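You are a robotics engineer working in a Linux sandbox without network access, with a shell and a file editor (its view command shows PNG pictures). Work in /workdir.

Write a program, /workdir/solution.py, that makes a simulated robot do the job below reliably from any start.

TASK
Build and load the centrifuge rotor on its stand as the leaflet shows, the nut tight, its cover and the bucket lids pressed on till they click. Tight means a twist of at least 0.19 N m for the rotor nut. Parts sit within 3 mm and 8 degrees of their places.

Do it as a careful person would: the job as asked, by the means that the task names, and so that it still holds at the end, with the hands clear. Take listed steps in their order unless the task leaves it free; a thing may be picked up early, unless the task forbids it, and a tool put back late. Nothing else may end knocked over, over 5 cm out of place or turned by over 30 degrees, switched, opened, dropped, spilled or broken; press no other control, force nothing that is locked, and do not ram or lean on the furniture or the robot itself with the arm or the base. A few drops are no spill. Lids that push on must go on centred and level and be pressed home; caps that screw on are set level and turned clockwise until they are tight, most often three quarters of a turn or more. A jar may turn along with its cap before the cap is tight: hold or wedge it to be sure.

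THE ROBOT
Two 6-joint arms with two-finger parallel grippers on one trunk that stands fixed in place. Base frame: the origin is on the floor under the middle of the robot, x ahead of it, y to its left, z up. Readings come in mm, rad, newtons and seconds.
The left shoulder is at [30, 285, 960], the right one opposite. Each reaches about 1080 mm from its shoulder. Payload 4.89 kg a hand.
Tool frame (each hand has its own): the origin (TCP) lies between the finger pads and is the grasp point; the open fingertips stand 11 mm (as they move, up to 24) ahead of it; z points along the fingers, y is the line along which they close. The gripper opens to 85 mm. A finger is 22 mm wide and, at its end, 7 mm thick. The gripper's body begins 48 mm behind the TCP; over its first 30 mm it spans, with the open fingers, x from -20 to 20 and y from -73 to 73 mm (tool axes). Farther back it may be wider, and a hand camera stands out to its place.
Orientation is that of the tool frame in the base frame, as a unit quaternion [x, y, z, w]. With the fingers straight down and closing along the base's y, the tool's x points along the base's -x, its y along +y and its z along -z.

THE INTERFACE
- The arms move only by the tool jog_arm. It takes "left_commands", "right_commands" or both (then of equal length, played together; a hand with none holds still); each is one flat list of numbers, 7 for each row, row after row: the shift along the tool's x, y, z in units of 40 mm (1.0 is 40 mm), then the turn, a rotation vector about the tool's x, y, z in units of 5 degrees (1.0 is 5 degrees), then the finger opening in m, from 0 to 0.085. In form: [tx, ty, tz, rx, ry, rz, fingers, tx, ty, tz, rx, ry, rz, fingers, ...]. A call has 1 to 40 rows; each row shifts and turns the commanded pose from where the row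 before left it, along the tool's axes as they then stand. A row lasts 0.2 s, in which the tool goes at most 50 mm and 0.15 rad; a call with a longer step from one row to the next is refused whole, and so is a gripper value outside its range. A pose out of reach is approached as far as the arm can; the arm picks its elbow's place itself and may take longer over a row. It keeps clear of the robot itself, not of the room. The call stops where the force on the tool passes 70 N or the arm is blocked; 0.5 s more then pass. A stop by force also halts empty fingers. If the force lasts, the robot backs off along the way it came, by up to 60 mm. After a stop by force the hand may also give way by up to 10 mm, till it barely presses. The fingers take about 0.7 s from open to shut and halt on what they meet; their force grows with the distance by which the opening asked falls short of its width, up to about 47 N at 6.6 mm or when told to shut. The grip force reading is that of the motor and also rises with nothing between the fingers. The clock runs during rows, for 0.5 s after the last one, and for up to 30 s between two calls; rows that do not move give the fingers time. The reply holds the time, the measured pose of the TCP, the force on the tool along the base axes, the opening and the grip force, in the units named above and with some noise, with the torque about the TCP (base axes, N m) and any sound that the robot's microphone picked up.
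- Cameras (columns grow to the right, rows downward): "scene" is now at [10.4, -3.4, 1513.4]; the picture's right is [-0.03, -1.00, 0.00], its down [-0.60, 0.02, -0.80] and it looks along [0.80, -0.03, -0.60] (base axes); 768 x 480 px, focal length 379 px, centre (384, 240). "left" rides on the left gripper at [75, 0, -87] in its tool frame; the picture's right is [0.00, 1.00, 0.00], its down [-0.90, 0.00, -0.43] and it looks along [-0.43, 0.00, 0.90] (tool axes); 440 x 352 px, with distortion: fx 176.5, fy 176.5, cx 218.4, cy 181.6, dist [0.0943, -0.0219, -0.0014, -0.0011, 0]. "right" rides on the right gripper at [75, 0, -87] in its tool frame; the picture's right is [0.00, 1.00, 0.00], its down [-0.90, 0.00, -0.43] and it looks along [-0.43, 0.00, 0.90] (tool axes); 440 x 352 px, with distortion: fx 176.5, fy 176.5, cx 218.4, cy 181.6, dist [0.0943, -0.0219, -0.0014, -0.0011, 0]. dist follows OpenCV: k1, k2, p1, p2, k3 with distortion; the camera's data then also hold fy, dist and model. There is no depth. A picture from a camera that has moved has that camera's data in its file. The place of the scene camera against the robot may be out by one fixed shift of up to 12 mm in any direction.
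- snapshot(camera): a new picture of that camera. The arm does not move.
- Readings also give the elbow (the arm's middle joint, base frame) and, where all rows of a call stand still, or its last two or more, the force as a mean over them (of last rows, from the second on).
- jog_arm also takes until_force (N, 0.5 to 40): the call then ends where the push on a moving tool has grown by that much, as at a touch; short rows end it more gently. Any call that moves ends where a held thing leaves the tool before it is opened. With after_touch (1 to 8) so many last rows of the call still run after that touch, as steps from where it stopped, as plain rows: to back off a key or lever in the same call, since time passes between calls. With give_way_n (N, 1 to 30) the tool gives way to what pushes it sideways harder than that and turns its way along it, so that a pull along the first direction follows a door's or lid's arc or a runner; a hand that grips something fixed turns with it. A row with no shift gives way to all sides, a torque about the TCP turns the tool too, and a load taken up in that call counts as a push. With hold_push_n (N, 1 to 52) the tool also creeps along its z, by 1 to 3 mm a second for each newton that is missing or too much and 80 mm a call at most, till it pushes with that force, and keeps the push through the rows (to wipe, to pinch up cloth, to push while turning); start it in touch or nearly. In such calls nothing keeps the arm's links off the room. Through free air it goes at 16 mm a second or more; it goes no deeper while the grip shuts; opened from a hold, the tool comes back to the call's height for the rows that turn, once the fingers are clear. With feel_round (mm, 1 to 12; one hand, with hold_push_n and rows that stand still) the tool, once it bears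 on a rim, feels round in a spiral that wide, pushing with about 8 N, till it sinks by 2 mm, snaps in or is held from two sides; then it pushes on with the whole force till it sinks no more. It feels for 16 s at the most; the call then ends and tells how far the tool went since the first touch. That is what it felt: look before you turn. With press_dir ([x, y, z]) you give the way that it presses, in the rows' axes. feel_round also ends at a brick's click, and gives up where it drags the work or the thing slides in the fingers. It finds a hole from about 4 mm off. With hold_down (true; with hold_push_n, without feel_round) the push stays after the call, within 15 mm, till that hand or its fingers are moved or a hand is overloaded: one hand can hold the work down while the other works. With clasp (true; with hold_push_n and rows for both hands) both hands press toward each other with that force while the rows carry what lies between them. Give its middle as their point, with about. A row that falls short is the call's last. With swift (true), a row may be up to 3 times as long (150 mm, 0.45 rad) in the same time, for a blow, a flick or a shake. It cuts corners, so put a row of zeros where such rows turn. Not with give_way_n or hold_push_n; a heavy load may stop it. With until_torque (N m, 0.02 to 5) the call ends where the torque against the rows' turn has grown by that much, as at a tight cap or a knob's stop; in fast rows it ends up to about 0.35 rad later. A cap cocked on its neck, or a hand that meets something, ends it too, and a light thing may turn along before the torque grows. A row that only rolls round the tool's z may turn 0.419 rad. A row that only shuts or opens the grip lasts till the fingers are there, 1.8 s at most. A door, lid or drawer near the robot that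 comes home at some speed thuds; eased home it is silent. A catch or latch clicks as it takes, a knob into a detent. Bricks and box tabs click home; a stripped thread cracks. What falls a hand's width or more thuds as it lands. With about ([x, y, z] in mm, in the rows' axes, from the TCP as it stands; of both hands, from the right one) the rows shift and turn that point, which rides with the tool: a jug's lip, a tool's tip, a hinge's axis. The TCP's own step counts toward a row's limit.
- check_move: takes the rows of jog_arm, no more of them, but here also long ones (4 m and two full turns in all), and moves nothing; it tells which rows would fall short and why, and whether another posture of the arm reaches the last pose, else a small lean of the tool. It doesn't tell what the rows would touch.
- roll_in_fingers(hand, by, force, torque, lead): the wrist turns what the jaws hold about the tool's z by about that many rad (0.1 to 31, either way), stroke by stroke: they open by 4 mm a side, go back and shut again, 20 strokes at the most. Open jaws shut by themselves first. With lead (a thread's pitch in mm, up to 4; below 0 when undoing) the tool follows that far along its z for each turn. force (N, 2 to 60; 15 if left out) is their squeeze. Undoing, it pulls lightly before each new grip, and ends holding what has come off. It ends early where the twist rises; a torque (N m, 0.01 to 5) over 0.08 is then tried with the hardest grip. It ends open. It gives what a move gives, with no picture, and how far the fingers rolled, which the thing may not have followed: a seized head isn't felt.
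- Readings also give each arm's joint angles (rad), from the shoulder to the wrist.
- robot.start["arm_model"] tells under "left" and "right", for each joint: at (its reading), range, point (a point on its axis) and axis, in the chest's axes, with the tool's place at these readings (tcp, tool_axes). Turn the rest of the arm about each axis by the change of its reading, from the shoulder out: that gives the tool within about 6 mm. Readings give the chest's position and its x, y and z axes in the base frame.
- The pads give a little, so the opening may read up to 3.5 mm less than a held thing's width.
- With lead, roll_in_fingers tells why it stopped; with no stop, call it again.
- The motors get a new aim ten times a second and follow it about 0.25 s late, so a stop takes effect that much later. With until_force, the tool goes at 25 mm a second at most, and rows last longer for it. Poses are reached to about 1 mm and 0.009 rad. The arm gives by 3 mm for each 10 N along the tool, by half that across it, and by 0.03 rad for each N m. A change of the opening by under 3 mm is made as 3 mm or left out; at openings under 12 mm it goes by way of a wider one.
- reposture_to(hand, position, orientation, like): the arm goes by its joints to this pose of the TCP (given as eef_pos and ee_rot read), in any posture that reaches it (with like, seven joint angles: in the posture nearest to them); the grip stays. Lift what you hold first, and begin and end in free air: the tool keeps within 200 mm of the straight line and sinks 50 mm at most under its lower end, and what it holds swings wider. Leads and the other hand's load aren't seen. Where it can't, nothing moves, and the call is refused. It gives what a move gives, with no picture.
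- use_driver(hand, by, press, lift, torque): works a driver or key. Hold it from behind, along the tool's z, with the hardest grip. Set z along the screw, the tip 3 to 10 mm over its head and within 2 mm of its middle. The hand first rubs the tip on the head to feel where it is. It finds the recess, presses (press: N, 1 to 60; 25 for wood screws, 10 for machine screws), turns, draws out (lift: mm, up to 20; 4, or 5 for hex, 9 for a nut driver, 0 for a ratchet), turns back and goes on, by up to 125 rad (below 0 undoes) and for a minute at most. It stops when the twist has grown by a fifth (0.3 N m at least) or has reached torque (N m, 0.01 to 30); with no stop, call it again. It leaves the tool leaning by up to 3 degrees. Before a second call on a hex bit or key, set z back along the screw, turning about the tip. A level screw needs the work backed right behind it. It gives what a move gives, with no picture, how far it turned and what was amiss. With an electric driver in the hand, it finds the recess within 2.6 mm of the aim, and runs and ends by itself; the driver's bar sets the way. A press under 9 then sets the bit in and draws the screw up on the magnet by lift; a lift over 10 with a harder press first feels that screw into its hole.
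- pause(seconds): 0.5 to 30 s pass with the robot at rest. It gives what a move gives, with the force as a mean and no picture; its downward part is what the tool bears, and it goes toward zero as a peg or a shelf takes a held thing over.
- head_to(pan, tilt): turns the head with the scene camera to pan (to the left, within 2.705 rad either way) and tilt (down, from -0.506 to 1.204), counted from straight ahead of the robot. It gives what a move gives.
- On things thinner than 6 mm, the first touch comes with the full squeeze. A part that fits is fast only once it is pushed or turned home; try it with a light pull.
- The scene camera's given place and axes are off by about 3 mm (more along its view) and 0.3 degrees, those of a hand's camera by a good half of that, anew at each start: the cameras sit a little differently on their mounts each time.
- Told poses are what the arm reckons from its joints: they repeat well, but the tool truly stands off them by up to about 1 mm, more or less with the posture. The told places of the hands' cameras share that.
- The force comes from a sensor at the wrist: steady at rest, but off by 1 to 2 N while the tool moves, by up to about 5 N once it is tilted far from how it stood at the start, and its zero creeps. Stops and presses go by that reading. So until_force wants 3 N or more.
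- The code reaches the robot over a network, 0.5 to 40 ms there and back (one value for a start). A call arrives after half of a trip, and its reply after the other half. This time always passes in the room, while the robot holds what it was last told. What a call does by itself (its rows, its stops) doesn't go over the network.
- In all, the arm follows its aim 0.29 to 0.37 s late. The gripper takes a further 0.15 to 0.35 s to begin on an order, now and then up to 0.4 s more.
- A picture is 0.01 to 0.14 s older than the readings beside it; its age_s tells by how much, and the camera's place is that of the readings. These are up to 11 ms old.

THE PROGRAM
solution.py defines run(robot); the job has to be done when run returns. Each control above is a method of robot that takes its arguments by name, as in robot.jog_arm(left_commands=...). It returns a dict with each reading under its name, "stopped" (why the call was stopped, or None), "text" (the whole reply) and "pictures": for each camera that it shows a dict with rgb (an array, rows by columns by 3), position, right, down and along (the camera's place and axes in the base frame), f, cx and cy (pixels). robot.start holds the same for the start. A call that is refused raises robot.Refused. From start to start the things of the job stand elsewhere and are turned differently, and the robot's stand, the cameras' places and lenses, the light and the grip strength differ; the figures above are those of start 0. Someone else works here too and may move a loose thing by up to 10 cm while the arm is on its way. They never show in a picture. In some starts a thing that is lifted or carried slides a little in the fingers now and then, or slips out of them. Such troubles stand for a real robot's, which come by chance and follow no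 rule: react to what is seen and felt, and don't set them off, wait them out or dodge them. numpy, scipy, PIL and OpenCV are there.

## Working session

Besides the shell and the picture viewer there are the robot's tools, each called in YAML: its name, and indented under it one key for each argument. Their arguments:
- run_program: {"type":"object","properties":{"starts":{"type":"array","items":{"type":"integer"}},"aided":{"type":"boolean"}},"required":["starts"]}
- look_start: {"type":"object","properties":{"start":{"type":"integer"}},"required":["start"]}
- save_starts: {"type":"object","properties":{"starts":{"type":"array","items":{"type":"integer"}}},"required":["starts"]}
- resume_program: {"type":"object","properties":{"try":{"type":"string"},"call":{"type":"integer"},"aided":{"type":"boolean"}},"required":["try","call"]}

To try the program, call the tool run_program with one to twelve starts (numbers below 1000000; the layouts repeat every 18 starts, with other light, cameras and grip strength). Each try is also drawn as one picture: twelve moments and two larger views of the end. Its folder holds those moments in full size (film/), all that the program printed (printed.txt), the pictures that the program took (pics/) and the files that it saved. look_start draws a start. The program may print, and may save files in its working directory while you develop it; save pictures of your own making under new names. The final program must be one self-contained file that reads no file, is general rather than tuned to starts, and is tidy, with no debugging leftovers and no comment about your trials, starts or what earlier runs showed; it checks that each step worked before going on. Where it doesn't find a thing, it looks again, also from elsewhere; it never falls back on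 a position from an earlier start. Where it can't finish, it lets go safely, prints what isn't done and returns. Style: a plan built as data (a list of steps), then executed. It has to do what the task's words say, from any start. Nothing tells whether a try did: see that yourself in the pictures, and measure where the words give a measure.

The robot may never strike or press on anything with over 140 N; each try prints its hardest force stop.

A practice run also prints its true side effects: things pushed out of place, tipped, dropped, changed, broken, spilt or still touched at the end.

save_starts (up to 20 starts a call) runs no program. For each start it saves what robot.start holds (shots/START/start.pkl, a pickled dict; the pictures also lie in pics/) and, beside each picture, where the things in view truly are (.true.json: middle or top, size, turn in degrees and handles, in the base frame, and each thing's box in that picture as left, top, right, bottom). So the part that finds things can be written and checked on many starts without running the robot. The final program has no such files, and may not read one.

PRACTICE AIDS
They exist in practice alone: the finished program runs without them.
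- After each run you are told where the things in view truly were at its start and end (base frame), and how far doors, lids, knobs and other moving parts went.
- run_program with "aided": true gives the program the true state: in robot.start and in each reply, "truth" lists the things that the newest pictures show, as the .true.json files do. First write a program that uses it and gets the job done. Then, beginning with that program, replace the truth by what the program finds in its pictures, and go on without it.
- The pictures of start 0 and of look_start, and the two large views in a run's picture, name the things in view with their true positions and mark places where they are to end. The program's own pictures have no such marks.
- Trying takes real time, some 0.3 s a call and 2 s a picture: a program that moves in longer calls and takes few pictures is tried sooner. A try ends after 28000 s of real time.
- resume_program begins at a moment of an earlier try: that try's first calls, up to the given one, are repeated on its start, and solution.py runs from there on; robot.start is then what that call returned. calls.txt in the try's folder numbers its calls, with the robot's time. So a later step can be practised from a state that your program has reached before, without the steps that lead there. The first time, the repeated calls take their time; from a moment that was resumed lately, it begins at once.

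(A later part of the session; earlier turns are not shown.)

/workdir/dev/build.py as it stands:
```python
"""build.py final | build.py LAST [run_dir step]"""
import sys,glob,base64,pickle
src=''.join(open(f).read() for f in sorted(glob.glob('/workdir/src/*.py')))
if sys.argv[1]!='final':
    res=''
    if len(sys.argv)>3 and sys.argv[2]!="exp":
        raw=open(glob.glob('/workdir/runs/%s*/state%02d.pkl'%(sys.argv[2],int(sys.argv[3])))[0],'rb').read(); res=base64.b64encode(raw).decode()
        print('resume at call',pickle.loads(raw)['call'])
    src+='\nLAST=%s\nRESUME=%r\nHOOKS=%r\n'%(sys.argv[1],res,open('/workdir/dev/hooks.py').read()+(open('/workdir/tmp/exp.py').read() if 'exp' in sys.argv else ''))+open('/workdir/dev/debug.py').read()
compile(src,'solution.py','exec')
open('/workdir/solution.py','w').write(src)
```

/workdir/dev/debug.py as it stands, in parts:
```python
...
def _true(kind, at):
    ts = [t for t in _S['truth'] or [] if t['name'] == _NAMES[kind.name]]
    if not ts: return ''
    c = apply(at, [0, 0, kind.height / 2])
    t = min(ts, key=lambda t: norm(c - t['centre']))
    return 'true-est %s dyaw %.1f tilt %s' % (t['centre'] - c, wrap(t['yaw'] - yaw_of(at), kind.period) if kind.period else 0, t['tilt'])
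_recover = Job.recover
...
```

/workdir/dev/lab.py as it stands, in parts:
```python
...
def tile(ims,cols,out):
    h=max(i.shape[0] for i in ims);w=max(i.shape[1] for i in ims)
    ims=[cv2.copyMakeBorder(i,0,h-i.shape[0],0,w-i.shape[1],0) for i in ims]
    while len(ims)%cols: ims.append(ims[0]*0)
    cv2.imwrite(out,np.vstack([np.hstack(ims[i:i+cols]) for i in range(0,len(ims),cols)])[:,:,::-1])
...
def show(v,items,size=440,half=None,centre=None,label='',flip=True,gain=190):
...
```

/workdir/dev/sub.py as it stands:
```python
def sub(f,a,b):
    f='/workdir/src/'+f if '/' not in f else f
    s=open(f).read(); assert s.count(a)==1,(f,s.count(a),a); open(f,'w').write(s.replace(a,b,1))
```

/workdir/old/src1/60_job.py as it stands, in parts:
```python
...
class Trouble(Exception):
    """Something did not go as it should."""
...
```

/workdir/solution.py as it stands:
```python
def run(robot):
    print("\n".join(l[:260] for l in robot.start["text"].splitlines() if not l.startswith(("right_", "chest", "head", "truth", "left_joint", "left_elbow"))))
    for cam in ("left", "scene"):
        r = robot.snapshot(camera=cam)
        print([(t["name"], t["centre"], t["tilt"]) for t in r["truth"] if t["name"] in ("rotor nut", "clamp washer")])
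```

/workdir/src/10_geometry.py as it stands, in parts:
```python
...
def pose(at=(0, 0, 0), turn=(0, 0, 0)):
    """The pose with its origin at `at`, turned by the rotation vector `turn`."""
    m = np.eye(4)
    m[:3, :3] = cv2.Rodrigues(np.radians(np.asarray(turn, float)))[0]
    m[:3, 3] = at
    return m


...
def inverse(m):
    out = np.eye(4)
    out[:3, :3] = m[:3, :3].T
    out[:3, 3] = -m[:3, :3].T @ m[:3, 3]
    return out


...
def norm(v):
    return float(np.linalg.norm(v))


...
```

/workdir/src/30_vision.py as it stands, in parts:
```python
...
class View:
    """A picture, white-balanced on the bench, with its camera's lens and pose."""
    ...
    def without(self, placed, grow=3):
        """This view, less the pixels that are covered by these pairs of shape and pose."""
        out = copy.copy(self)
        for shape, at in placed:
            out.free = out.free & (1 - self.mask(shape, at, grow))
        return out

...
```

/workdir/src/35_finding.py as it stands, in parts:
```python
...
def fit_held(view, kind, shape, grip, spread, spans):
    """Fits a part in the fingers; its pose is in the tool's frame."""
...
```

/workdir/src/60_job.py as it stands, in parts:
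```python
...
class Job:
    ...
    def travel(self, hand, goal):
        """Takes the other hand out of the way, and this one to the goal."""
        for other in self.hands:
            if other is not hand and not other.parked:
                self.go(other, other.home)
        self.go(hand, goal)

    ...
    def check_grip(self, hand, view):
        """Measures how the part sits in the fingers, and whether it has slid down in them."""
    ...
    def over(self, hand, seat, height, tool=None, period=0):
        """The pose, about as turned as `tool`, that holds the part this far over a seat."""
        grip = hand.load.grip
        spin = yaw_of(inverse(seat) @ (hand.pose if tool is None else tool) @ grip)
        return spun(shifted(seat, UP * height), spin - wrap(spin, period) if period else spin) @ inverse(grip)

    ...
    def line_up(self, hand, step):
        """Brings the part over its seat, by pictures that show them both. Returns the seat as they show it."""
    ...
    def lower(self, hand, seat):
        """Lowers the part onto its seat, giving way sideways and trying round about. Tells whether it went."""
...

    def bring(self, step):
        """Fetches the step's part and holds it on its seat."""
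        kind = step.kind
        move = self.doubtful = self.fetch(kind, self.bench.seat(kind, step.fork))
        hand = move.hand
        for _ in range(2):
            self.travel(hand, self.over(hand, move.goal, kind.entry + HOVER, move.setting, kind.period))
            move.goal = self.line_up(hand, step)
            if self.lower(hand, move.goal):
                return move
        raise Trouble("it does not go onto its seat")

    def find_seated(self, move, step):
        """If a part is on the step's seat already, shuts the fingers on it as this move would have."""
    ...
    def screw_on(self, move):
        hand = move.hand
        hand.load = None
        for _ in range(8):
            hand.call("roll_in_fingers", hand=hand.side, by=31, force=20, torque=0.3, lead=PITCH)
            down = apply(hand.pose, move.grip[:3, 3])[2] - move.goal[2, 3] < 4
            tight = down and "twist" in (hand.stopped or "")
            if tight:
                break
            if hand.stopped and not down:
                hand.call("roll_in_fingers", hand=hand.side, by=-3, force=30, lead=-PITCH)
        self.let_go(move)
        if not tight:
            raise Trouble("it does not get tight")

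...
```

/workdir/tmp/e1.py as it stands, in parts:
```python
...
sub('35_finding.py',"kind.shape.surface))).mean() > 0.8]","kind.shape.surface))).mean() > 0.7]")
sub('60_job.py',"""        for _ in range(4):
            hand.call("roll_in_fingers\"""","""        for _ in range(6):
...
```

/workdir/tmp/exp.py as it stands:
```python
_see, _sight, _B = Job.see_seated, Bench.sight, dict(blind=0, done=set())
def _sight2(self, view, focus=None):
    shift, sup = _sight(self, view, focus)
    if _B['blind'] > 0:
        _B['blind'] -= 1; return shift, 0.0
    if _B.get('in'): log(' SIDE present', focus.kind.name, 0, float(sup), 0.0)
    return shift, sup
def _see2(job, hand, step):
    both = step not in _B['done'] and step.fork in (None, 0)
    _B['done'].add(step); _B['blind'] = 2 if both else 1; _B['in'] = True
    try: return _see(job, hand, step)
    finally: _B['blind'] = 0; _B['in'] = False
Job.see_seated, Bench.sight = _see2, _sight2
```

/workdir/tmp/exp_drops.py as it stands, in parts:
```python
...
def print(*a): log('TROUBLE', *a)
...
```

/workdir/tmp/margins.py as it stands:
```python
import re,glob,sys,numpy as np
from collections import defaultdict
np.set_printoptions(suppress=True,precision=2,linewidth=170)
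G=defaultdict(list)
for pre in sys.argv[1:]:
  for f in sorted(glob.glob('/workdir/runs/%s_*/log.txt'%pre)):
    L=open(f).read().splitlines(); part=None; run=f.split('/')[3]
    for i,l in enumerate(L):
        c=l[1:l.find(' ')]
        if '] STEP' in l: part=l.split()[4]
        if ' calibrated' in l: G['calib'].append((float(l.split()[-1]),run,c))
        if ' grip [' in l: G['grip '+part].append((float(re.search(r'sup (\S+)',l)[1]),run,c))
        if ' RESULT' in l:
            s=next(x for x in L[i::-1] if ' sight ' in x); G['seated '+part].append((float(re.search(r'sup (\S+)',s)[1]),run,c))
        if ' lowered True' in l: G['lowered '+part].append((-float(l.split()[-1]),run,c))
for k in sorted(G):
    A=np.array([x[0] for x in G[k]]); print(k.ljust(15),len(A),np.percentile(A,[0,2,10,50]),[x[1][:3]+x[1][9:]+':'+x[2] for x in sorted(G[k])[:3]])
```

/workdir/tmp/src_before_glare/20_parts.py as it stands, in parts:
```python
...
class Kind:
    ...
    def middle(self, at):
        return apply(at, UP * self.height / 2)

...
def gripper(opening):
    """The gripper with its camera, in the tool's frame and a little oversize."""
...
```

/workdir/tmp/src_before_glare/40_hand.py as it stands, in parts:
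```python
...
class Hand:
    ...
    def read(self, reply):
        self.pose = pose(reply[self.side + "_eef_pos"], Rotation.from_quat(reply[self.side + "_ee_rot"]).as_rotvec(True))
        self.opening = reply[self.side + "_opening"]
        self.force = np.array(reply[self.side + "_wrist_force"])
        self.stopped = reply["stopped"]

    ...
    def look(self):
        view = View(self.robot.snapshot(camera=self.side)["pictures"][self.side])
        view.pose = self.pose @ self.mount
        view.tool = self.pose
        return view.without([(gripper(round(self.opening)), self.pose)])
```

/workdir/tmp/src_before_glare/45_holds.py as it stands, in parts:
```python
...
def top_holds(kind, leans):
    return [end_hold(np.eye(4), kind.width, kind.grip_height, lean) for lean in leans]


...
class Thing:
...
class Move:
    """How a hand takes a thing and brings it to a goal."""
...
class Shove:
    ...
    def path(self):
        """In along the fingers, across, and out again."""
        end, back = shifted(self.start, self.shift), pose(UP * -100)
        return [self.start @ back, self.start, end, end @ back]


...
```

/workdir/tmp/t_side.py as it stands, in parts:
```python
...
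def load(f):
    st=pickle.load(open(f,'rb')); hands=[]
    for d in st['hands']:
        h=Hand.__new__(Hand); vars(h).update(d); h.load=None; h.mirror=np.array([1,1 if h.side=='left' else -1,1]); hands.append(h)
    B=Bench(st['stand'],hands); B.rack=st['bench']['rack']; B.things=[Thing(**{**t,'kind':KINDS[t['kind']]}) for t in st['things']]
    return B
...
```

```bash
cd /workdir; python3 dev/build.py 3; python3 tmp/margins.py 041 047 048 | grep "nut"; for f in runs/04[178]_*/log.txt; do awk '/STEP 2 /,/STEP 3 /' $f | grep " grip \| lowered\|roll_in" | head -4 | cut -c1-150 | sed 's/roll_in_fingers.*} //; s/true-est/te/' | tr '\n' ' ' | cut -c1-420; echo; done | sed 's/\[[0-9]* [0-9]*s\]//g; s/  */ /g'
```

```text
grip nut        38 [0.57 0.58 0.61 0.69] ['04758:77', '04151:70', '04749:80']
lowered nut     19 [-10.07 -10.03  -8.92  -7.59] ['04155:72', '04749:86', '04758:82']
seated nut      19 [0.   0.   0.05 0.71] ['04749:98', '04751:97', '04754:96']
 grip [-0.4 -0.09 0.99] tilt 0.3 sup 0.69 148 te [-0.83 0.29 0.25] dyaw 0.0 tilt 0 grip [-0.73 -0.07 1.36] tilt 0.3 sup 0.72 148 te [-0.97 0.39 0.21] dyaw 0.0 tilt 0 lowered True 7.33 [ 820.1 50.2 1035.4] F [0. 0. 0.1] T [-0.03 

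 grip [-0.26 -0.02 0.5 ] tilt 0.1 sup 0.66 139 te [0.02 0.71 0.85] dyaw 0.0 tilt 0 grip [-0.59 -0.11 0.79] tilt 0.2 sup 0.70 140 te [-0.35 0.38 0.94] dyaw 0.0 tilt 0 lowered True 7.52 [ 819.6 49.5 1035.7] F [ 0. -0.5 0.2] T [ 0 

 grip [-0.34 0.08 0.98] tilt 0.4 sup 0.71 158 te [-0.18 0.37 0.94] dyaw 0.0 tilt 0 grip [-0.51 0.06 1.31] tilt 0.7 sup 0.70 159 te [-1.55 -0.33 1.46] dyaw 0.0 tilt 0 lowered True 7.81 [ 819.5 50.4 1035.3] F [ 0. -0.3 -0.2] T [ 0 

 grip [-1.12 -0.11 0.19] tilt 0.7 sup 0.58 158 te [-0.27 0.07 1.35] dyaw 0.0 tilt 0 grip [-1.22 -0.11 0.5 ] tilt 1.1 sup 0.75 159 te [-0.86 1.37 0.95] dyaw 0.0 tilt 1 lowered True 7.44 [ 819. 50.2 1033.3] F [-0.1 -0.3 -0.1] T [ 0 

 grip [ 0.04 -0.11 0.27] tilt 0.4 sup 0.62 152 te [-0.2 0.71 0.93] dyaw 0.0 tilt 0 grip [0.07 0.01 0.52] tilt 0.8 sup 0.77 137 te [-0.32 0.06 0.58] dyaw 0.0 tilt 0 lowered True 7.59 [ 820.7 50. 1035.1] F [ 0.8 0. -0.1] T [0. 

 grip [ 0.55 -0.03 1.23] tilt 0.3 sup 0.68 155 te [ 0.58 -0.82 -0.12] dyaw 0.0 tilt 0 grip [ 0.04 -0.12 1.57] tilt 0.2 sup 0.67 156 te [-0.05 0.07 0.43] dyaw 0.0 tilt 1 lowered True 8.46 [ 819.9 50. 1035.7] F [-0.7 0.1 0. ] T [-0 

 grip [-0.39 -0.08 0.31] tilt 0.3 sup 0.70 159 te [-0.23 0.68 1.07] dyaw 0.0 tilt 0 grip [-0.71 -0.12 0.64] tilt 0.2 sup 0.70 159 te [-0.14 0.2 0.69] dyaw 0.0 tilt 0 lowered True 7.21 [ 819.5 49.9 1034.2] F [ 0.1 0.2 -0.4] T [-0 

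 grip [-0.35 -0.08 0.32] tilt 0.1 sup 0.61 152 te [-1.16 -0.9 -1.42] dyaw 0.0 tilt 0 grip [-0.72 -0.01 0.82] tilt 0.4 sup 0.71 153 te [-1.57 -0.85 -0.63] dyaw 0.0 tilt 0 lowered True 10.07 [ 821.4 50.3 1038.1] F [ 0.1 -0.1 -1.4] T [0. 

 grip [-0.65 0.06 -0.08] tilt 0.2 sup 0.62 153 te [-0.67 0.27 0.68] dyaw 0.0 tilt 0 grip [-0.81 0.05 0.38] tilt 0.3 sup 0.76 152 te [-0.44 0.38 0.65] dyaw 0.0 tilt 0 lowered True 7.65 [ 820. 50.1 1034.3] F [-0.5 0.6 0.4] T [-0 

 grip [ 0.17 -0.03 0.73] tilt 0.4 sup 0.69 158 te [-0.12 -0.1 -0.32] dyaw 0.0 tilt 0 grip [ 0.07 -0.02 0.86] tilt 0.4 sup 0.68 157 te [-0.62 0.35 0.01] dyaw 0.0 tilt 0 lowered True 7.57 [ 820.1 49.8 1036.5] F [ 0.7 -0.3 -0.4] T [0. 

 grip [-1.45 -0.1 2.71] tilt 2.2 sup 0.71 139 te [-2.05 1.88 4.08] dyaw 0.0 tilt 0 grip [-1.66 -0.03 2.53] tilt 1.7 sup 0.74 138 te [-2.02 0.47 3.61] dyaw 0.0 tilt 2 lowered True 6.66 [ 820.1 50.5 1035.1] F [ 0.7 -0.2 -0.9] T [0 

 grip [0.45 0.04 0.21] tilt 0.7 sup 0.63 160 te [-0.57 -0.01 0.87] dyaw 0.0 tilt 0 grip [ 0.18 -0.02 0.49] tilt 0.7 sup 0.68 160 te [-0.53 -0.33 1.05] dyaw 0.0 tilt 1 lowered True 7.59 [ 820.3 50.7 1033.8] F [-0.8 -0.9 -0.2] T [ 0 

 grip [ 0.5 -0.02 0.2 ] tilt 0.2 sup 0.67 141 te [0.28 0.56 0.95] dyaw 0.0 tilt 0 grip [1.55 0.04 0.5 ] tilt 0.3 sup 0.59 139 te [-0.23 -0.18 -1.15] dyaw 0.0 tilt 0 lowered True 9.97 [ 819.2 50.6 1037.2] F [ 0.3 -0.2 0.2] T [0. 

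 grip [-0.05 -0.07 0.34] tilt 0.8 sup 0.66 160 te [-0.84 0.39 0.99] dyaw 0.0 tilt 0 grip [-0.19 -0.1 0.68] tilt 1.1 sup 0.70 162 te [-0.74 0.83 1.13] dyaw 0.0 tilt 0 lowered True 7.87 [ 819.6 50.3 1034.1] F [ 0.1 -0.2 -0.2] T [0. 

 grip [-0.05 -0.01 0.6 ] tilt 0.4 sup 0.74 155 te [-0.22 -0.19 1.25] dyaw 0.0 tilt 0 grip [-0.18 -0.04 0.86] tilt 0.6 sup 0.69 156 te [-0.15 0.82 1.42] dyaw 0.0 tilt 0 lowered True 7.59 [ 819.6 50.1 1033.9] F [-0.5 -0.2 -0.7] T [ 0 

 grip [-0.58 -0.04 -0.54] tilt 0.2 sup 0.57 153 te [-0.55 0.49 -0.69] dyaw 0.0 tilt 0 grip [-0.51 0.01 -0.19] tilt 0.2 sup 0.74 153 te [-0.33 -0.48 0.56] dyaw 0.0 tilt 0 lowered True 8.66 [ 819.8 50.4 1033.9] F [ 0.7 -0.1 -1. ] T [0. 

 grip [-0.78 -0.02 0.22] tilt 0.4 sup 0.68 158 te [-0.63 0.28 1.08] dyaw 0.0 tilt 0 grip [-0.92 -0.02 0.54] tilt 0.7 sup 0.67 157 te [-1.6 0.12 1.2 ] dyaw 0.0 tilt 0 lowered True 7.25 [ 818.7 50.3 1034.6] F [ 0.7 -0.6 0.2] T [0 

 grip [-0.54 -0.01 0.97] tilt 0.1 sup 0.61 154 te [-0.55 0.59 0.33] dyaw 0.0 tilt 0 grip [-0.5 0.07 1.02] tilt 0.5 sup 0.67 154 te [-0.62 -0.44 0.27] dyaw 0.0 tilt 1 lowered True 8.49 [ 821.2 50. 1036. ] F [0. 0.4 0.6] T [-0.0 

 grip [-0.57 -0.11 0.58] tilt 0.2 sup 0.69 157 te [-0.68 -0.31 -0.06] dyaw 0.0 tilt 0 grip [-0.7 -0.18 0.76] tilt 0.2 sup 0.71 157 te [-0.87 -0.3 -0.29] dyaw 0.0 tilt 0 lowered True 7.51 [ 819.2 51. 1035.3] F [ 0.1 0. -0.3] T [ 
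```

run_program:
  starts: [112]
  aided: true

```text
start 112: the program ran to its end; ended at 328 s after 80 calls; force stops 0; side effects: none; picture: runs/052_start112/film.png
truly, at the start (base frame, mm): centrifuge rotor middle [717.0, 296.0, 916.0], turned -92.0 degrees; clamp washer middle [745.0, 174.0, 903.0], turned -119.0 degrees; rotor bucket middle [865.0, -117.0, 939.0], turned -62.0 degrees; tube sleeve middle [780.0, -129.0, 923.0], turned -84.0 degrees; crude oil tube middle [941.0, 349.0, 956.0], turned -116.0 degrees; rotor bucket middle [883.0, -206.0, 939.0], turned -88.0 degrees; tube sleeve middle [773.0, -228.0, 923.0], turned -57.0 degrees; crude oil tube middle [917.0, 298.0, 956.0], turned -116.0 degrees; rotor bucket middle [884.0, -290.0, 939.0], turned -90.0 degrees; tube sleeve middle [771.0, -299.0, 923.0], turned -103.0 degrees; crude oil tube middle [893.0, 248.0, 956.0], turned -116.0 degrees; rotor bucket middle [891.0, -426.0, 939.0], turned -93.0 degrees; tube sleeve middle [796.0, -375.0, 923.0], turned -111.0 degrees; crude oil tube middle [869.0, 197.0, 956.0], turned -116.0 degrees; rotor nut middle [638.0, 44.0, 910.0], turned -111.0 degrees; nut cover middle [703.0, 50.0, 906.0], turned -77.0 degrees
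truly, at the end (base frame, mm): centrifuge rotor middle [820.0, 50.0, 982.0], turned -90.0 degrees; clamp washer middle [820.0, 50.0, 1001.0], turned -118.0 degrees; rotor bucket middle [865.0, -117.0, 939.0], turned -62.0 degrees; tube sleeve middle [780.0, -129.0, 923.0], turned -84.0 degrees; crude oil tube middle [941.0, 349.0, 956.0], turned -116.0 degrees; rotor bucket middle [883.0, -206.0, 939.0], turned -88.0 degrees; tube sleeve middle [773.0, -228.0, 923.0], turned -57.0 degrees; crude oil tube middle [917.0, 298.0, 956.0], turned -116.0 degrees; rotor bucket middle [884.0, -290.0, 939.0], turned -90.0 degrees; tube sleeve middle [771.0, -299.0, 923.0], turned -103.0 degrees; crude oil tube middle [893.0, 248.0, 956.0], turned -116.0 degrees; rotor bucket middle [891.0, -426.0, 939.0], turned -93.0 degrees; tube sleeve middle [796.0, -375.0, 923.0], turned -111.0 degrees; crude oil tube middle [868.0, 197.0, 956.0], turned -115.0 degrees; rotor nut middle [820.0, 50.0, 1015.0], turned -98.0 degrees; nut cover middle [703.0, 50.0, 906.0], turned -77.0 degrees
[80 328s] END
```

```bash
cd /workdir; sed -n 1,55p runs/049_start112/calls.txt | awk '{printf "%s:%s%s ", $1,$2,($4=="snapshot"?"S":"")}'; cat > solution.py <<'E'
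def run(robot):
    s = robot.start
    print(s["left_eef_pos"], s["left_ee_rot"], s["left_opening"], s["left_wrist_force"])
    r = robot.snapshot(camera="left")
    print([(t["name"], t["centre"], t["tilt"]) for t in r["truth"] if t["name"] in ("rotor nut", "clamp washer")])
E
cat runs/049_start112/pics/092_left.json | tr -d ' \n' | cut -c1-700
```

```text
1:3.6 2:6.7 3:7.7 4:7.8S 5:15.1 6:15.1S 7:18.8 8:18.8S 9:23.2 10:23.3S 11:29.1 12:29.1S 13:34.3 14:34.4S 15:41.8 16:48.2 17:48.3S 18:52.1 19:52.1S 20:56.9 21:57.0S 22:62.3 23:62.3S 24:67.8 25:67.9S 26:74.5 27:74.5S 28:78.8 29:78.9S 30:82.1 31:85.4 32:86.7 33:88.6 34:89.9 35:91.4 36:91.4S 37:96.7 38:96.8S 39:98.3 40:99.6 41:103.9 42:105.0 43:108.6 44:109.7 45:110.9 46:113.4 47:113.5S 48:118.3 49:118.3S 50:119.9 51:122.2 52:124.3 53:125.6 54:127.1 55:127.1S {"position":[572.1,83.0,1035.5],"right":[0.5034,0.864,-0.0003],"down":[0.7805,-0.4546,0.4291],"along":[0.3706,-0.2162,-0.9032],"f":176.5,"cx":218.4,"cy":181.6,"fy":176.5,"dist":[0.0943,-0.0219,-0.0014,-0.0011,0],"model":"radial","age_s":0.024}
```

resume_program:
  try: "049_start112"
  call: 68
  aided: true

```text
start 112: the program ran to its end; ended at 151 s after 1 calls; force stops 0; side effects: cf nut is still touched; picture: runs/053_start112/film.png
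truly, at the start (base frame, mm): centrifuge rotor middle [717.0, 296.0, 916.0], turned -92.0 degrees; clamp washer middle [745.0, 174.0, 903.0], turned -119.0 degrees; rotor bucket middle [865.0, -117.0, 939.0], turned -62.0 degrees; tube sleeve middle [780.0, -129.0, 923.0], turned -84.0 degrees; crude oil tube middle [941.0, 349.0, 956.0], turned -116.0 degrees; rotor bucket middle [883.0, -206.0, 939.0], turned -88.0 degrees; tube sleeve middle [773.0, -228.0, 923.0], turned -57.0 degrees; crude oil tube middle [917.0, 298.0, 956.0], turned -116.0 degrees; rotor bucket middle [884.0, -290.0, 939.0], turned -90.0 degrees; tube sleeve middle [771.0, -299.0, 923.0], turned -103.0 degrees; crude oil tube middle [893.0, 248.0, 956.0], turned -116.0 degrees; rotor bucket middle [891.0, -426.0, 939.0], turned -93.0 degrees; tube sleeve middle [796.0, -375.0, 923.0], turned -111.0 degrees; crude oil tube middle [869.0, 197.0, 956.0], turned -116.0 degrees; rotor nut middle [638.0, 44.0, 910.0], turned -111.0 degrees; nut cover middle [703.0, 50.0, 906.0], turned -77.0 degrees
truly, at the end (base frame, mm): centrifuge rotor middle [820.0, 50.0, 982.0], turned -90.0 degrees; rotor bucket middle [865.0, -117.0, 939.0], turned -62.0 degrees; tube sleeve middle [780.0, -129.0, 923.0], turned -84.0 degrees; rotor bucket middle [883.0, -206.0, 939.0], turned -88.0 degrees; tube sleeve middle [773.0, -228.0, 923.0], turned -57.0 degrees; rotor bucket middle [884.0, -290.0, 939.0], turned -90.0 degrees; tube sleeve middle [771.0, -299.0, 923.0], turned -103.0 degrees; crude oil tube middle [893.0, 230.0, 956.0], turned -111.0 degrees; rotor bucket middle [891.0, -426.0, 939.0], turned -93.0 degrees; tube sleeve middle [796.0, -375.0, 923.0], turned -111.0 degrees; crude oil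 tube middle [873.0, 176.0, 957.0], turned -111.0 degrees; rotor nut middle [638.0, 45.0, 911.0], turned -111.0 degrees; nut cover middle [703.0, 50.0, 906.0], turned -77.0 degrees; bucket lid middle [690.0, -118.0, 924.0], turned -100.0 degrees; bucket lid middle [692.0, -199.0, 924.0], turned -118.0 degrees; bucket lid middle [609.0, -234.0, 924.0], turned -73.0 degrees
[638.4, 44.7, 925.7] [0.261, 0.965, 0.0, 0.0] 29.5 [0.2, 0.8, 0.1]
[('clamp washer', [820.0, 49.0, 1001.0], 0), ('rotor nut', [638.0, 45.0, 911.0], 0)]
```

resume_program:
  try: "049_start112"
  call: 71
  aided: true

```text
start 112: the program ran to its end; ended at 153 s after 1 calls; force stops 0; side effects: cf nut is still touched; picture: runs/054_start112/film.png
truly, at the start (base frame, mm): centrifuge rotor middle [717.0, 296.0, 916.0], turned -92.0 degrees; clamp washer middle [745.0, 174.0, 903.0], turned -119.0 degrees; rotor bucket middle [865.0, -117.0, 939.0], turned -62.0 degrees; tube sleeve middle [780.0, -129.0, 923.0], turned -84.0 degrees; crude oil tube middle [941.0, 349.0, 956.0], turned -116.0 degrees; rotor bucket middle [883.0, -206.0, 939.0], turned -88.0 degrees; tube sleeve middle [773.0, -228.0, 923.0], turned -57.0 degrees; crude oil tube middle [917.0, 298.0, 956.0], turned -116.0 degrees; rotor bucket middle [884.0, -290.0, 939.0], turned -90.0 degrees; tube sleeve middle [771.0, -299.0, 923.0], turned -103.0 degrees; crude oil tube middle [893.0, 248.0, 956.0], turned -116.0 degrees; rotor bucket middle [891.0, -426.0, 939.0], turned -93.0 degrees; tube sleeve middle [796.0, -375.0, 923.0], turned -111.0 degrees; crude oil tube middle [869.0, 197.0, 956.0], turned -116.0 degrees; rotor nut middle [638.0, 44.0, 910.0], turned -111.0 degrees; nut cover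 middle [703.0, 50.0, 906.0], turned -77.0 degrees
truly, at the end (base frame, mm): centrifuge rotor middle [820.0, 50.0, 982.0], turned -90.0 degrees; rotor bucket middle [865.0, -117.0, 939.0], turned -62.0 degrees; tube sleeve middle [780.0, -129.0, 923.0], turned -84.0 degrees; rotor bucket middle [883.0, -206.0, 939.0], turned -88.0 degrees; tube sleeve middle [773.0, -228.0, 923.0], turned -57.0 degrees; rotor bucket middle [884.0, -290.0, 939.0], turned -90.0 degrees; tube sleeve middle [771.0, -299.0, 923.0], turned -103.0 degrees; crude oil tube middle [893.0, 230.0, 956.0], turned -111.0 degrees; rotor bucket middle [891.0, -426.0, 939.0], turned -93.0 degrees; tube sleeve middle [796.0, -375.0, 923.0], turned -111.0 degrees; crude oil tube middle [873.0, 176.0, 957.0], turned -111.0 degrees; rotor nut middle [638.0, 45.0, 934.0], turned -111.0 degrees; nut cover middle [703.0, 50.0, 906.0], turned -77.0 degrees; bucket lid middle [690.0, -118.0, 924.0], turned -100.0 degrees; bucket lid middle [692.0, -199.0, 924.0], turned -118.0 degrees; bucket lid middle [609.0, -234.0, 924.0], turned -73.0 degrees
[638.4, 44.6, 948.8] [0.261, 0.965, 0.0, 0.0] 29.5 [-0.1, 1.0, -1.5]
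[('rotor nut', [638.0, 45.0, 934.0], 0)]
```

resume_program:
  try: "049_start112"
  call: 73
  aided: true

```text
start 112: the program ran to its end; ended at 157 s after 1 calls; force stops 0; side effects: cf nut is still touched; picture: runs/055_start112/film.png
truly, at the start (base frame, mm): centrifuge rotor middle [717.0, 296.0, 916.0], turned -92.0 degrees; clamp washer middle [745.0, 174.0, 903.0], turned -119.0 degrees; rotor bucket middle [865.0, -117.0, 939.0], turned -62.0 degrees; tube sleeve middle [780.0, -129.0, 923.0], turned -84.0 degrees; crude oil tube middle [941.0, 349.0, 956.0], turned -116.0 degrees; rotor bucket middle [883.0, -206.0, 939.0], turned -88.0 degrees; tube sleeve middle [773.0, -228.0, 923.0], turned -57.0 degrees; crude oil tube middle [917.0, 298.0, 956.0], turned -116.0 degrees; rotor bucket middle [884.0, -290.0, 939.0], turned -90.0 degrees; tube sleeve middle [771.0, -299.0, 923.0], turned -103.0 degrees; crude oil tube middle [893.0, 248.0, 956.0], turned -116.0 degrees; rotor bucket middle [891.0, -426.0, 939.0], turned -93.0 degrees; tube sleeve middle [796.0, -375.0, 923.0], turned -111.0 degrees; crude oil tube middle [869.0, 197.0, 956.0], turned -116.0 degrees; rotor nut middle [638.0, 44.0, 910.0], turned -111.0 degrees; nut cover middle [703.0, 50.0, 906.0], turned -77.0 degrees
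truly, at the end (base frame, mm): centrifuge rotor middle [820.0, 50.0, 982.0], turned -90.0 degrees; clamp washer middle [820.0, 49.0, 1001.0], turned -129.0 degrees; rotor bucket middle [865.0, -117.0, 939.0], turned -62.0 degrees; tube sleeve middle [780.0, -129.0, 923.0], turned -84.0 degrees; crude oil tube middle [933.0, 335.0, 956.0], turned -111.0 degrees; rotor bucket middle [883.0, -206.0, 939.0], turned -88.0 degrees; tube sleeve middle [773.0, -228.0, 923.0], turned -57.0 degrees; crude oil tube middle [913.0, 283.0, 956.0], turned -111.0 degrees; rotor bucket middle [884.0, -290.0, 939.0], turned -90.0 degrees; tube sleeve middle [771.0, -299.0, 923.0], turned -103.0 degrees; crude oil tube middle [893.0, 230.0, 956.0], turned -111.0 degrees; rotor bucket middle [891.0, -426.0, 939.0], turned -93.0 degrees; tube sleeve middle [796.0, -375.0, 923.0], turned -111.0 degrees; crude oil tube middle [873.0, 176.0, 957.0], turned -111.0 degrees; rotor nut middle [819.0, 51.0, 1037.0], turned -110.0 degrees; nut cover middle [703.0, 50.0, 906.0], turned -77.0 degrees
[819.5, 50.6, 1052.5] [0.258, 0.966, 0.001, 0.002] 29.5 [0.1, 0.9, -0.6]
[('clamp washer', [820.0, 49.0, 1001.0], 0), ('rotor nut', [819.0, 51.0, 1037.0], 0)]
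```

resume_program:
  try: "049_start112"
  call: 75
  aided: true

```text
start 112: the program ran to its end; ended at 160 s after 1 calls; force stops 0; side effects: cf nut is still touched; picture: runs/056_start112/film.png
truly, at the start (base frame, mm): centrifuge rotor middle [717.0, 296.0, 916.0], turned -92.0 degrees; clamp washer middle [745.0, 174.0, 903.0], turned -119.0 degrees; rotor bucket middle [865.0, -117.0, 939.0], turned -62.0 degrees; tube sleeve middle [780.0, -129.0, 923.0], turned -84.0 degrees; crude oil tube middle [941.0, 349.0, 956.0], turned -116.0 degrees; rotor bucket middle [883.0, -206.0, 939.0], turned -88.0 degrees; tube sleeve middle [773.0, -228.0, 923.0], turned -57.0 degrees; crude oil tube middle [917.0, 298.0, 956.0], turned -116.0 degrees; rotor bucket middle [884.0, -290.0, 939.0], turned -90.0 degrees; tube sleeve middle [771.0, -299.0, 923.0], turned -103.0 degrees; crude oil tube middle [893.0, 248.0, 956.0], turned -116.0 degrees; rotor bucket middle [891.0, -426.0, 939.0], turned -93.0 degrees; tube sleeve middle [796.0, -375.0, 923.0], turned -111.0 degrees; crude oil tube middle [869.0, 197.0, 956.0], turned -116.0 degrees; rotor nut middle [638.0, 44.0, 910.0], turned -111.0 degrees; nut cover middle [703.0, 50.0, 906.0], turned -77.0 degrees
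truly, at the end (base frame, mm): centrifuge rotor middle [820.0, 50.0, 982.0], turned -90.0 degrees; clamp washer middle [820.0, 49.0, 1001.0], turned -129.0 degrees; rotor bucket middle [865.0, -117.0, 939.0], turned -62.0 degrees; tube sleeve middle [780.0, -129.0, 923.0], turned -84.0 degrees; crude oil tube middle [933.0, 335.0, 956.0], turned -111.0 degrees; rotor bucket middle [883.0, -206.0, 939.0], turned -88.0 degrees; tube sleeve middle [773.0, -228.0, 923.0], turned -57.0 degrees; crude oil tube middle [913.0, 283.0, 956.0], turned -111.0 degrees; rotor bucket middle [884.0, -290.0, 939.0], turned -90.0 degrees; tube sleeve middle [771.0, -299.0, 923.0], turned -103.0 degrees; crude oil tube middle [893.0, 230.0, 956.0], turned -111.0 degrees; rotor bucket middle [891.0, -426.0, 939.0], turned -93.0 degrees; tube sleeve middle [796.0, -375.0, 923.0], turned -111.0 degrees; crude oil tube middle [873.0, 176.0, 957.0], turned -111.0 degrees; rotor nut middle [819.0, 50.0, 1028.0], turned -110.0 degrees; nut cover middle [703.0, 50.0, 906.0], turned -77.0 degrees
[819.4, 50.5, 1043.7] [0.258, 0.966, -0.002, 0.008] 29.5 [0.4, 1.2, -0.8]
[('clamp washer', [820.0, 49.0, 1001.0], 0), ('rotor nut', [819.0, 50.0, 1028.0], 1)]
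```

resume_program:
  try: "049_start112"
  call: 76
  aided: true

```text
start 112: the program ran to its end; ended at 162 s after 1 calls; force stops 0; side effects: cf nut is still touched; picture: runs/057_start112/film.png
truly, at the start (base frame, mm): centrifuge rotor middle [717.0, 296.0, 916.0], turned -92.0 degrees; clamp washer middle [745.0, 174.0, 903.0], turned -119.0 degrees; rotor bucket middle [865.0, -117.0, 939.0], turned -62.0 degrees; tube sleeve middle [780.0, -129.0, 923.0], turned -84.0 degrees; crude oil tube middle [941.0, 349.0, 956.0], turned -116.0 degrees; rotor bucket middle [883.0, -206.0, 939.0], turned -88.0 degrees; tube sleeve middle [773.0, -228.0, 923.0], turned -57.0 degrees; crude oil tube middle [917.0, 298.0, 956.0], turned -116.0 degrees; rotor bucket middle [884.0, -290.0, 939.0], turned -90.0 degrees; tube sleeve middle [771.0, -299.0, 923.0], turned -103.0 degrees; crude oil tube middle [893.0, 248.0, 956.0], turned -116.0 degrees; rotor bucket middle [891.0, -426.0, 939.0], turned -93.0 degrees; tube sleeve middle [796.0, -375.0, 923.0], turned -111.0 degrees; crude oil tube middle [869.0, 197.0, 956.0], turned -116.0 degrees; rotor nut middle [638.0, 44.0, 910.0], turned -111.0 degrees; nut cover middle [703.0, 50.0, 906.0], turned -77.0 degrees
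truly, at the end (base frame, mm): centrifuge rotor middle [820.0, 50.0, 982.0], turned -90.0 degrees; clamp washer middle [820.0, 49.0, 1001.0], turned -129.0 degrees; rotor bucket middle [865.0, -117.0, 939.0], turned -62.0 degrees; tube sleeve middle [780.0, -129.0, 923.0], turned -84.0 degrees; crude oil tube middle [933.0, 335.0, 956.0], turned -111.0 degrees; rotor bucket middle [883.0, -206.0, 939.0], turned -88.0 degrees; tube sleeve middle [773.0, -228.0, 923.0], turned -57.0 degrees; crude oil tube middle [913.0, 283.0, 956.0], turned -111.0 degrees; rotor bucket middle [884.0, -290.0, 939.0], turned -90.0 degrees; tube sleeve middle [771.0, -299.0, 923.0], turned -103.0 degrees; crude oil tube middle [893.0, 230.0, 956.0], turned -111.0 degrees; rotor bucket middle [891.0, -426.0, 939.0], turned -93.0 degrees; tube sleeve middle [796.0, -375.0, 923.0], turned -111.0 degrees; crude oil tube middle [873.0, 176.0, 957.0], turned -111.0 degrees; rotor nut middle [823.0, 47.0, 1024.0], turned -97.0 degrees; nut cover middle [703.0, 50.0, 906.0], turned -77.0 degrees
[818.3, 50.4, 1039.1] [0.258, 0.966, -0.001, 0.008] 27.7 [0.5, 0.9, 0.0]
[('clamp washer', [820.0, 49.0, 1001.0], 0), ('rotor nut', [823.0, 47.0, 1024.0], 1)]
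```

```bash
cd /workdir; ls runs/05[04567]_start112/pics | grep png | tr '\n' ' '; sed -n 60,100p dev/lab.py; cat > tmp/t_nut.py <<'E'
exec(open('/workdir/dev/lab.py').read())
import json
from PIL import Image
st=pickle.load(open('/workdir/runs/052_start112/state03.pkl','rb')); mount=st['hands'][0]['mount']
def view(run,p,q,o):
    f=sorted(glob.glob('/workdir/runs/%s_start112/pics/*_left.png'%run))[-1]
    d=json.load(open(f[:-3]+'json')); d['rgb']=np.array(Image.open(f).convert('RGB'))
    v=View(d); v.tool=pose(p,Rotation.from_quat(q).as_rotvec(True)); v.pose=v.tool@mount
    return v.without([(gripper(round(o)),v.tool)])
kind=KINDS['nut']; hold=top_holds(kind,(0,))[0]
class H: holds=True
ims=[]; taken=inverse(hold.tool)
for run,p,q,o in (('054',[638.4,44.6,948.8],[0.261,0.965,0,0],29.5),('055',[819.5,50.6,1052.5],[0.258,0.966,0.001,0.002],29.5),('056',[819.4,50.5,1043.7],[0.258,0.966,-0.002,0.008],29.5),('057',[818.3,50.4,1039.1],[0.258,0.966,-0.001,0.008],27.7),('050',[818.3,50.4,1039.1],[0.258,0.966,-0.002,0.008],27.7)):
    v=view(run,p,q,o); h=H(); h.load=Move(h,Thing(kind,np.eye(4),'held'),hold,0,None,None,0,taken,taken)
    firm=fit_held(v,kind,NUT,taken,FIRM,(4,2,1.5))
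    held=Job.check_grip(None,h,v)
    if run=='054': taken=h.load.grip
    print(run,'firm %.2f'%firm.support,firm.pose[:3,3],'-> %.2f'%held.support,held.pose[:3,3],'middle',kind.middle(v.tool@held.pose))
    ims.append(show(v,[(NUT,v.tool@held.pose)],size=360,half=45,label=run))
tile(ims,5,'/workdir/tmp/a.png')
E
python3 tmp/t_nut.py
```

```text
101_left.png 102_scene.png 094_left.png 095_left.png 098_left.png 099_left.png 102_left.png 103_left.png     for v,k in zip(views,keep): v.free=k
    return pose(f.values,rot),f
def loaddata(d):
    data,truth=pickle.load(open(d+'/data.pkl','rb')); V={}
    for k,r in data.items():
        v=View(list(r['pictures'].values())[0]); v.raw=list(r['pictures'].values())[0]['rgb']; v.name=k
        if 'p' in r:
            v.tool=pose(r['p']); v.tool[:3,:3]=r['R']; v.opening=r['opening']; v.free=1-v.mask(gripper(round(v.opening)),v.tool,3)
        V[k]=v
    return V,truth
NAMES={'rotor':'centrifuge rotor','washer':'clamp washer','nut':'rotor nut','cover':'nut cover','bucket':'rotor bucket','sleeve':'tube sleeve','tube':'crude oil tube','lid':'bucket lid'}
def remount(V,names):
    v=V[names[0]]; m0=inverse(v.tool)@v.told
    import copy
    w=copy.copy(v); w.free=np.zeros_like(v.free); w.free[200:252]=1; w.pose=m0
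    sh,_=best_shift(w,FINGERTIPS,np.eye(4),grid((6,.75),(6,.75),(6,1.5)))
    m0=shifted(m0,-sh)
    f=fit_edges(lambda x:[(w,shifted(m0,x),FINGERTIPS,np.eye(4))],[3,3,3],(3,2,1.5))
    for k in names: V[k].pose=V[k].tool@shifted(m0,f.values)
    return f
def lv(f):
    """a view saved by the harness"""
    r=pickle.load(open(f,'rb')); v=View(r['picture']); v.raw=r['picture']['rgb']; v.tool=r['tool']; v.pose=r['tool']@r['mount']; v.r=r; v.name=f.split('/')[-1][:-4]
    v=v.without([(gripper(round(r['opening'])),v.tool)])
    v.bench=Bench(shifted(r['stand'],UP*(0.8 if f.split('runs/')[-1][:3]<'023' else 0)),[]); v.bench.things=[Thing(KINDS[n],p,s) for n,p,s in r['things']]
    return v
054 firm 0.57 [-0.49  0.08 26.34] -> 0.57 [-0.49  0.08 26.34] middle [638.96  44.36 932.96]
055 firm 0.73 [-0.66  0.03 26.61] -> 0.73 [-0.66  0.03 26.61] middle [ 820.29   50.23 1036.39]
056 firm 0.78 [-0.61  0.06 26.6 ] -> 0.78 [-0.61  0.06 26.6 ] middle [ 820.34   50.02 1027.61]
057 firm 0.30 [ 1.27  0.07 26.47] -> 0.81 [-6.25 -0.18 27.1 ] middle [ 824.73   46.56 1022.57]
050 firm 0.27 [ 1.23  0.04 26.46] -> 0.78 [-6.22 -0.11 27.09] middle [ 824.74   46.56 1022.59]
```

View /workdir/tmp/a.png

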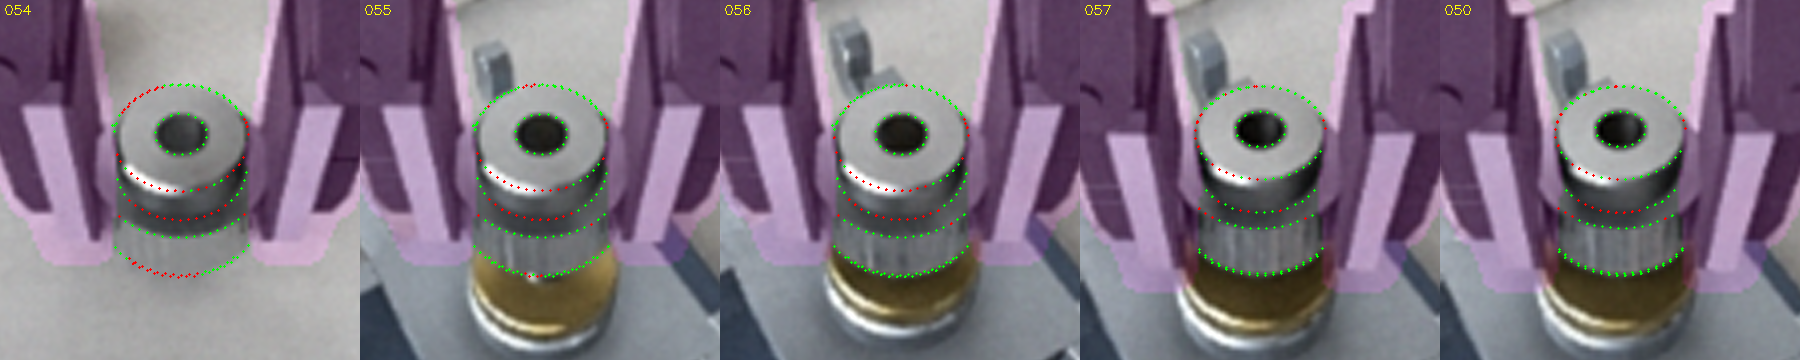

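```bash
cd /workdir; python3 - <<'E'
import sys; sys.path.insert(0,'dev')
from sub import sub
sub('60_job.py','''        for _ in range(2):
            self.travel(hand, self.over(hand, move.goal, kind.entry + HOVER, move.setting, kind.period))
            move.goal = self.line_up(hand, step)
            if self.lower(hand, move.goal):
                return move
''','''        for _ in range(2):
            self.travel(hand, self.over(hand, move.goal, kind.entry + HOVER, move.setting, kind.period))
            move.goal = self.line_up(hand, step)
            if kind.shape is NUT and norm(move.grip[:2, 3]) > 2.5:
                raise Trouble("it sits too far off the wrist's axis to be turned")
            if self.lower(hand, move.goal) and not self.has_shifted(hand):
                return move
''')
sub('60_job.py','''    def bring(self, step):''','''    def has_shifted(self, hand):
        """Whether the part has slid in the fingers since the last look. A deep seat would not have let it in then."""
        move, before = hand.load, hand.load.grip
        if move.thing.kind.entry < 10:
            self.check_grip(hand, hand.look())
        return norm((move.grip - before)[:2, 3]) > 1.5

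    def bring(self, step):''')
sub('60_job.py','''            if tight:
                break
''','''            if tight or hand.opening < move.hold.width / 2:
                break
''')
E
awk 'NR>=93{ if($4=="snapshot"){ if(n>=3) printf "%s(%d) ", $1, n; n=0 } else n++ }' runs/049_start112/calls.txt; echo; python3 - <<'E'
import cv2,numpy as np
ims=[]
for n in ('029_left','032_left','035_left','038_left','040_left','049_left','052_left','063_left'):
    im=cv2.imread('runs/049_start112/pics/%s.png'%n); c=cv2.rotate(im,cv2.ROTATE_180); cv2.putText(c,n,(4,18),0,0.6,(0,0,255),2); ims.append(c)
cv2.imwrite('tmp/a.png',np.vstack([np.hstack(ims[:4]),np.hstack(ims[4:])]))
E
```

```text
96(3) 384(9) 
```

View /workdir/tmp/a.png

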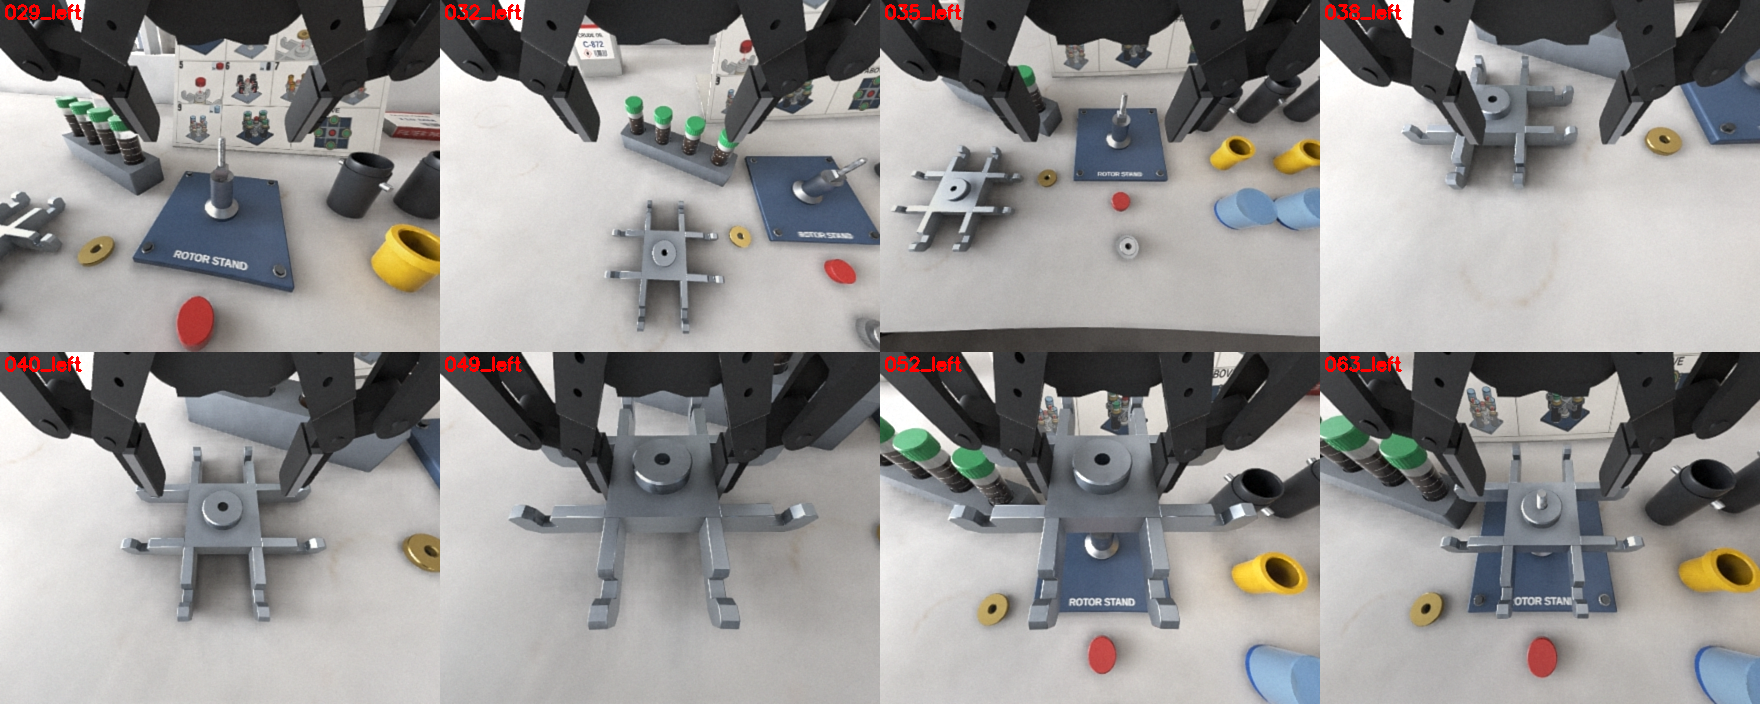

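```bash
cd /workdir; cat > solution.py <<'E'
def run(robot):
    s = robot.start
    print(s["left_eef_pos"], s["left_opening"], s["left_wrist_force"], s["stopped"])
    r = robot.snapshot(camera="scene")
    print([(t["name"], t["centre"]) for t in r["truth"] if "tube" == t["name"][-4:] or "rack" in t["name"] or "centrifuge" in t["name"]])
E
sed -n 372,386p runs/049_start112/calls.txt | tr '\n' ';'
```

```text
372 2423.1 s jog_arm;373 2429.6 s jog_arm;374 2429.7 s snapshot;375 2451.5 s jog_arm;376 2461.6 s jog_arm;377 2462.9 s jog_arm;378 2468.3 s jog_arm;379 2477.0 s jog_arm;380 2482.7 s jog_arm;381 2486.0 s jog_arm;382 2495.3 s jog_arm;383 2498.0 s jog_arm;384 2498.0 s snapshot;385 2515.4 s jog_arm;386 2515.4 s snapshot;
```

resume_program:
  try: "049_start112"
  call: 27
  aided: true

```text
start 112: the program ran to its end; ended at 75 s after 1 calls; force stops 0; side effects: none; picture: runs/058_start112/film.png
truly, at the start (base frame, mm): centrifuge rotor middle [717.0, 296.0, 916.0], turned -92.0 degrees; clamp washer middle [745.0, 174.0, 903.0], turned -119.0 degrees; rotor bucket middle [865.0, -117.0, 939.0], turned -62.0 degrees; tube sleeve middle [780.0, -129.0, 923.0], turned -84.0 degrees; crude oil tube middle [941.0, 349.0, 956.0], turned -116.0 degrees; rotor bucket middle [883.0, -206.0, 939.0], turned -88.0 degrees; tube sleeve middle [773.0, -228.0, 923.0], turned -57.0 degrees; crude oil tube middle [917.0, 298.0, 956.0], turned -116.0 degrees; rotor bucket middle [884.0, -290.0, 939.0], turned -90.0 degrees; tube sleeve middle [771.0, -299.0, 923.0], turned -103.0 degrees; crude oil tube middle [893.0, 248.0, 956.0], turned -116.0 degrees; rotor bucket middle [891.0, -426.0, 939.0], turned -93.0 degrees; tube sleeve middle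 [796.0, -375.0, 923.0], turned -111.0 degrees; crude oil tube middle [869.0, 197.0, 956.0], turned -116.0 degrees; rotor nut middle [638.0, 44.0, 910.0], turned -111.0 degrees; nut cover middle [703.0, 50.0, 906.0], turned -77.0 degrees
truly, at the end (base frame, mm): centrifuge rotor middle [779.0, 343.0, 916.0], turned -92.0 degrees; clamp washer middle [745.0, 174.0, 903.0], turned -119.0 degrees; rotor bucket middle [865.0, -117.0, 939.0], turned -62.0 degrees; tube sleeve middle [780.0, -129.0, 923.0], turned -84.0 degrees; crude oil tube middle [941.0, 349.0, 956.0], turned -116.0 degrees; rotor bucket middle [883.0, -206.0, 939.0], turned -88.0 degrees; tube sleeve middle [773.0, -228.0, 923.0], turned -57.0 degrees; crude oil tube middle [917.0, 298.0, 956.0], turned -116.0 degrees; rotor bucket middle [884.0, -290.0, 939.0], turned -90.0 degrees; tube sleeve middle [771.0, -299.0, 923.0], turned -103.0 degrees; crude oil tube middle [893.0, 248.0, 956.0], turned -116.0 degrees; rotor bucket middle [891.0, -426.0, 939.0], turned -93.0 degrees; tube sleeve middle [796.0, -375.0, 923.0], turned -111.0 degrees; crude oil tube middle [869.0, 197.0, 956.0], turned -116.0 degrees; rotor nut middle [638.0, 44.0, 910.0], turned -111.0 degrees; nut cover middle [703.0, 50.0, 906.0], turned -77.0 degrees
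[717.2, 298.2, 971.5] 79.2 [0.0, 0.7, 0.2] None
[('centrifuge rotor', [779.0, 343.0, 916.0]), ('crude oil tube', [941.0, 349.0, 956.0]), ('crude oil tube', [917.0, 298.0, 956.0]), ('crude oil tube', [893.0, 248.0, 956.0]), ('crude oil tube', [869.0, 197.0, 956.0])]
```

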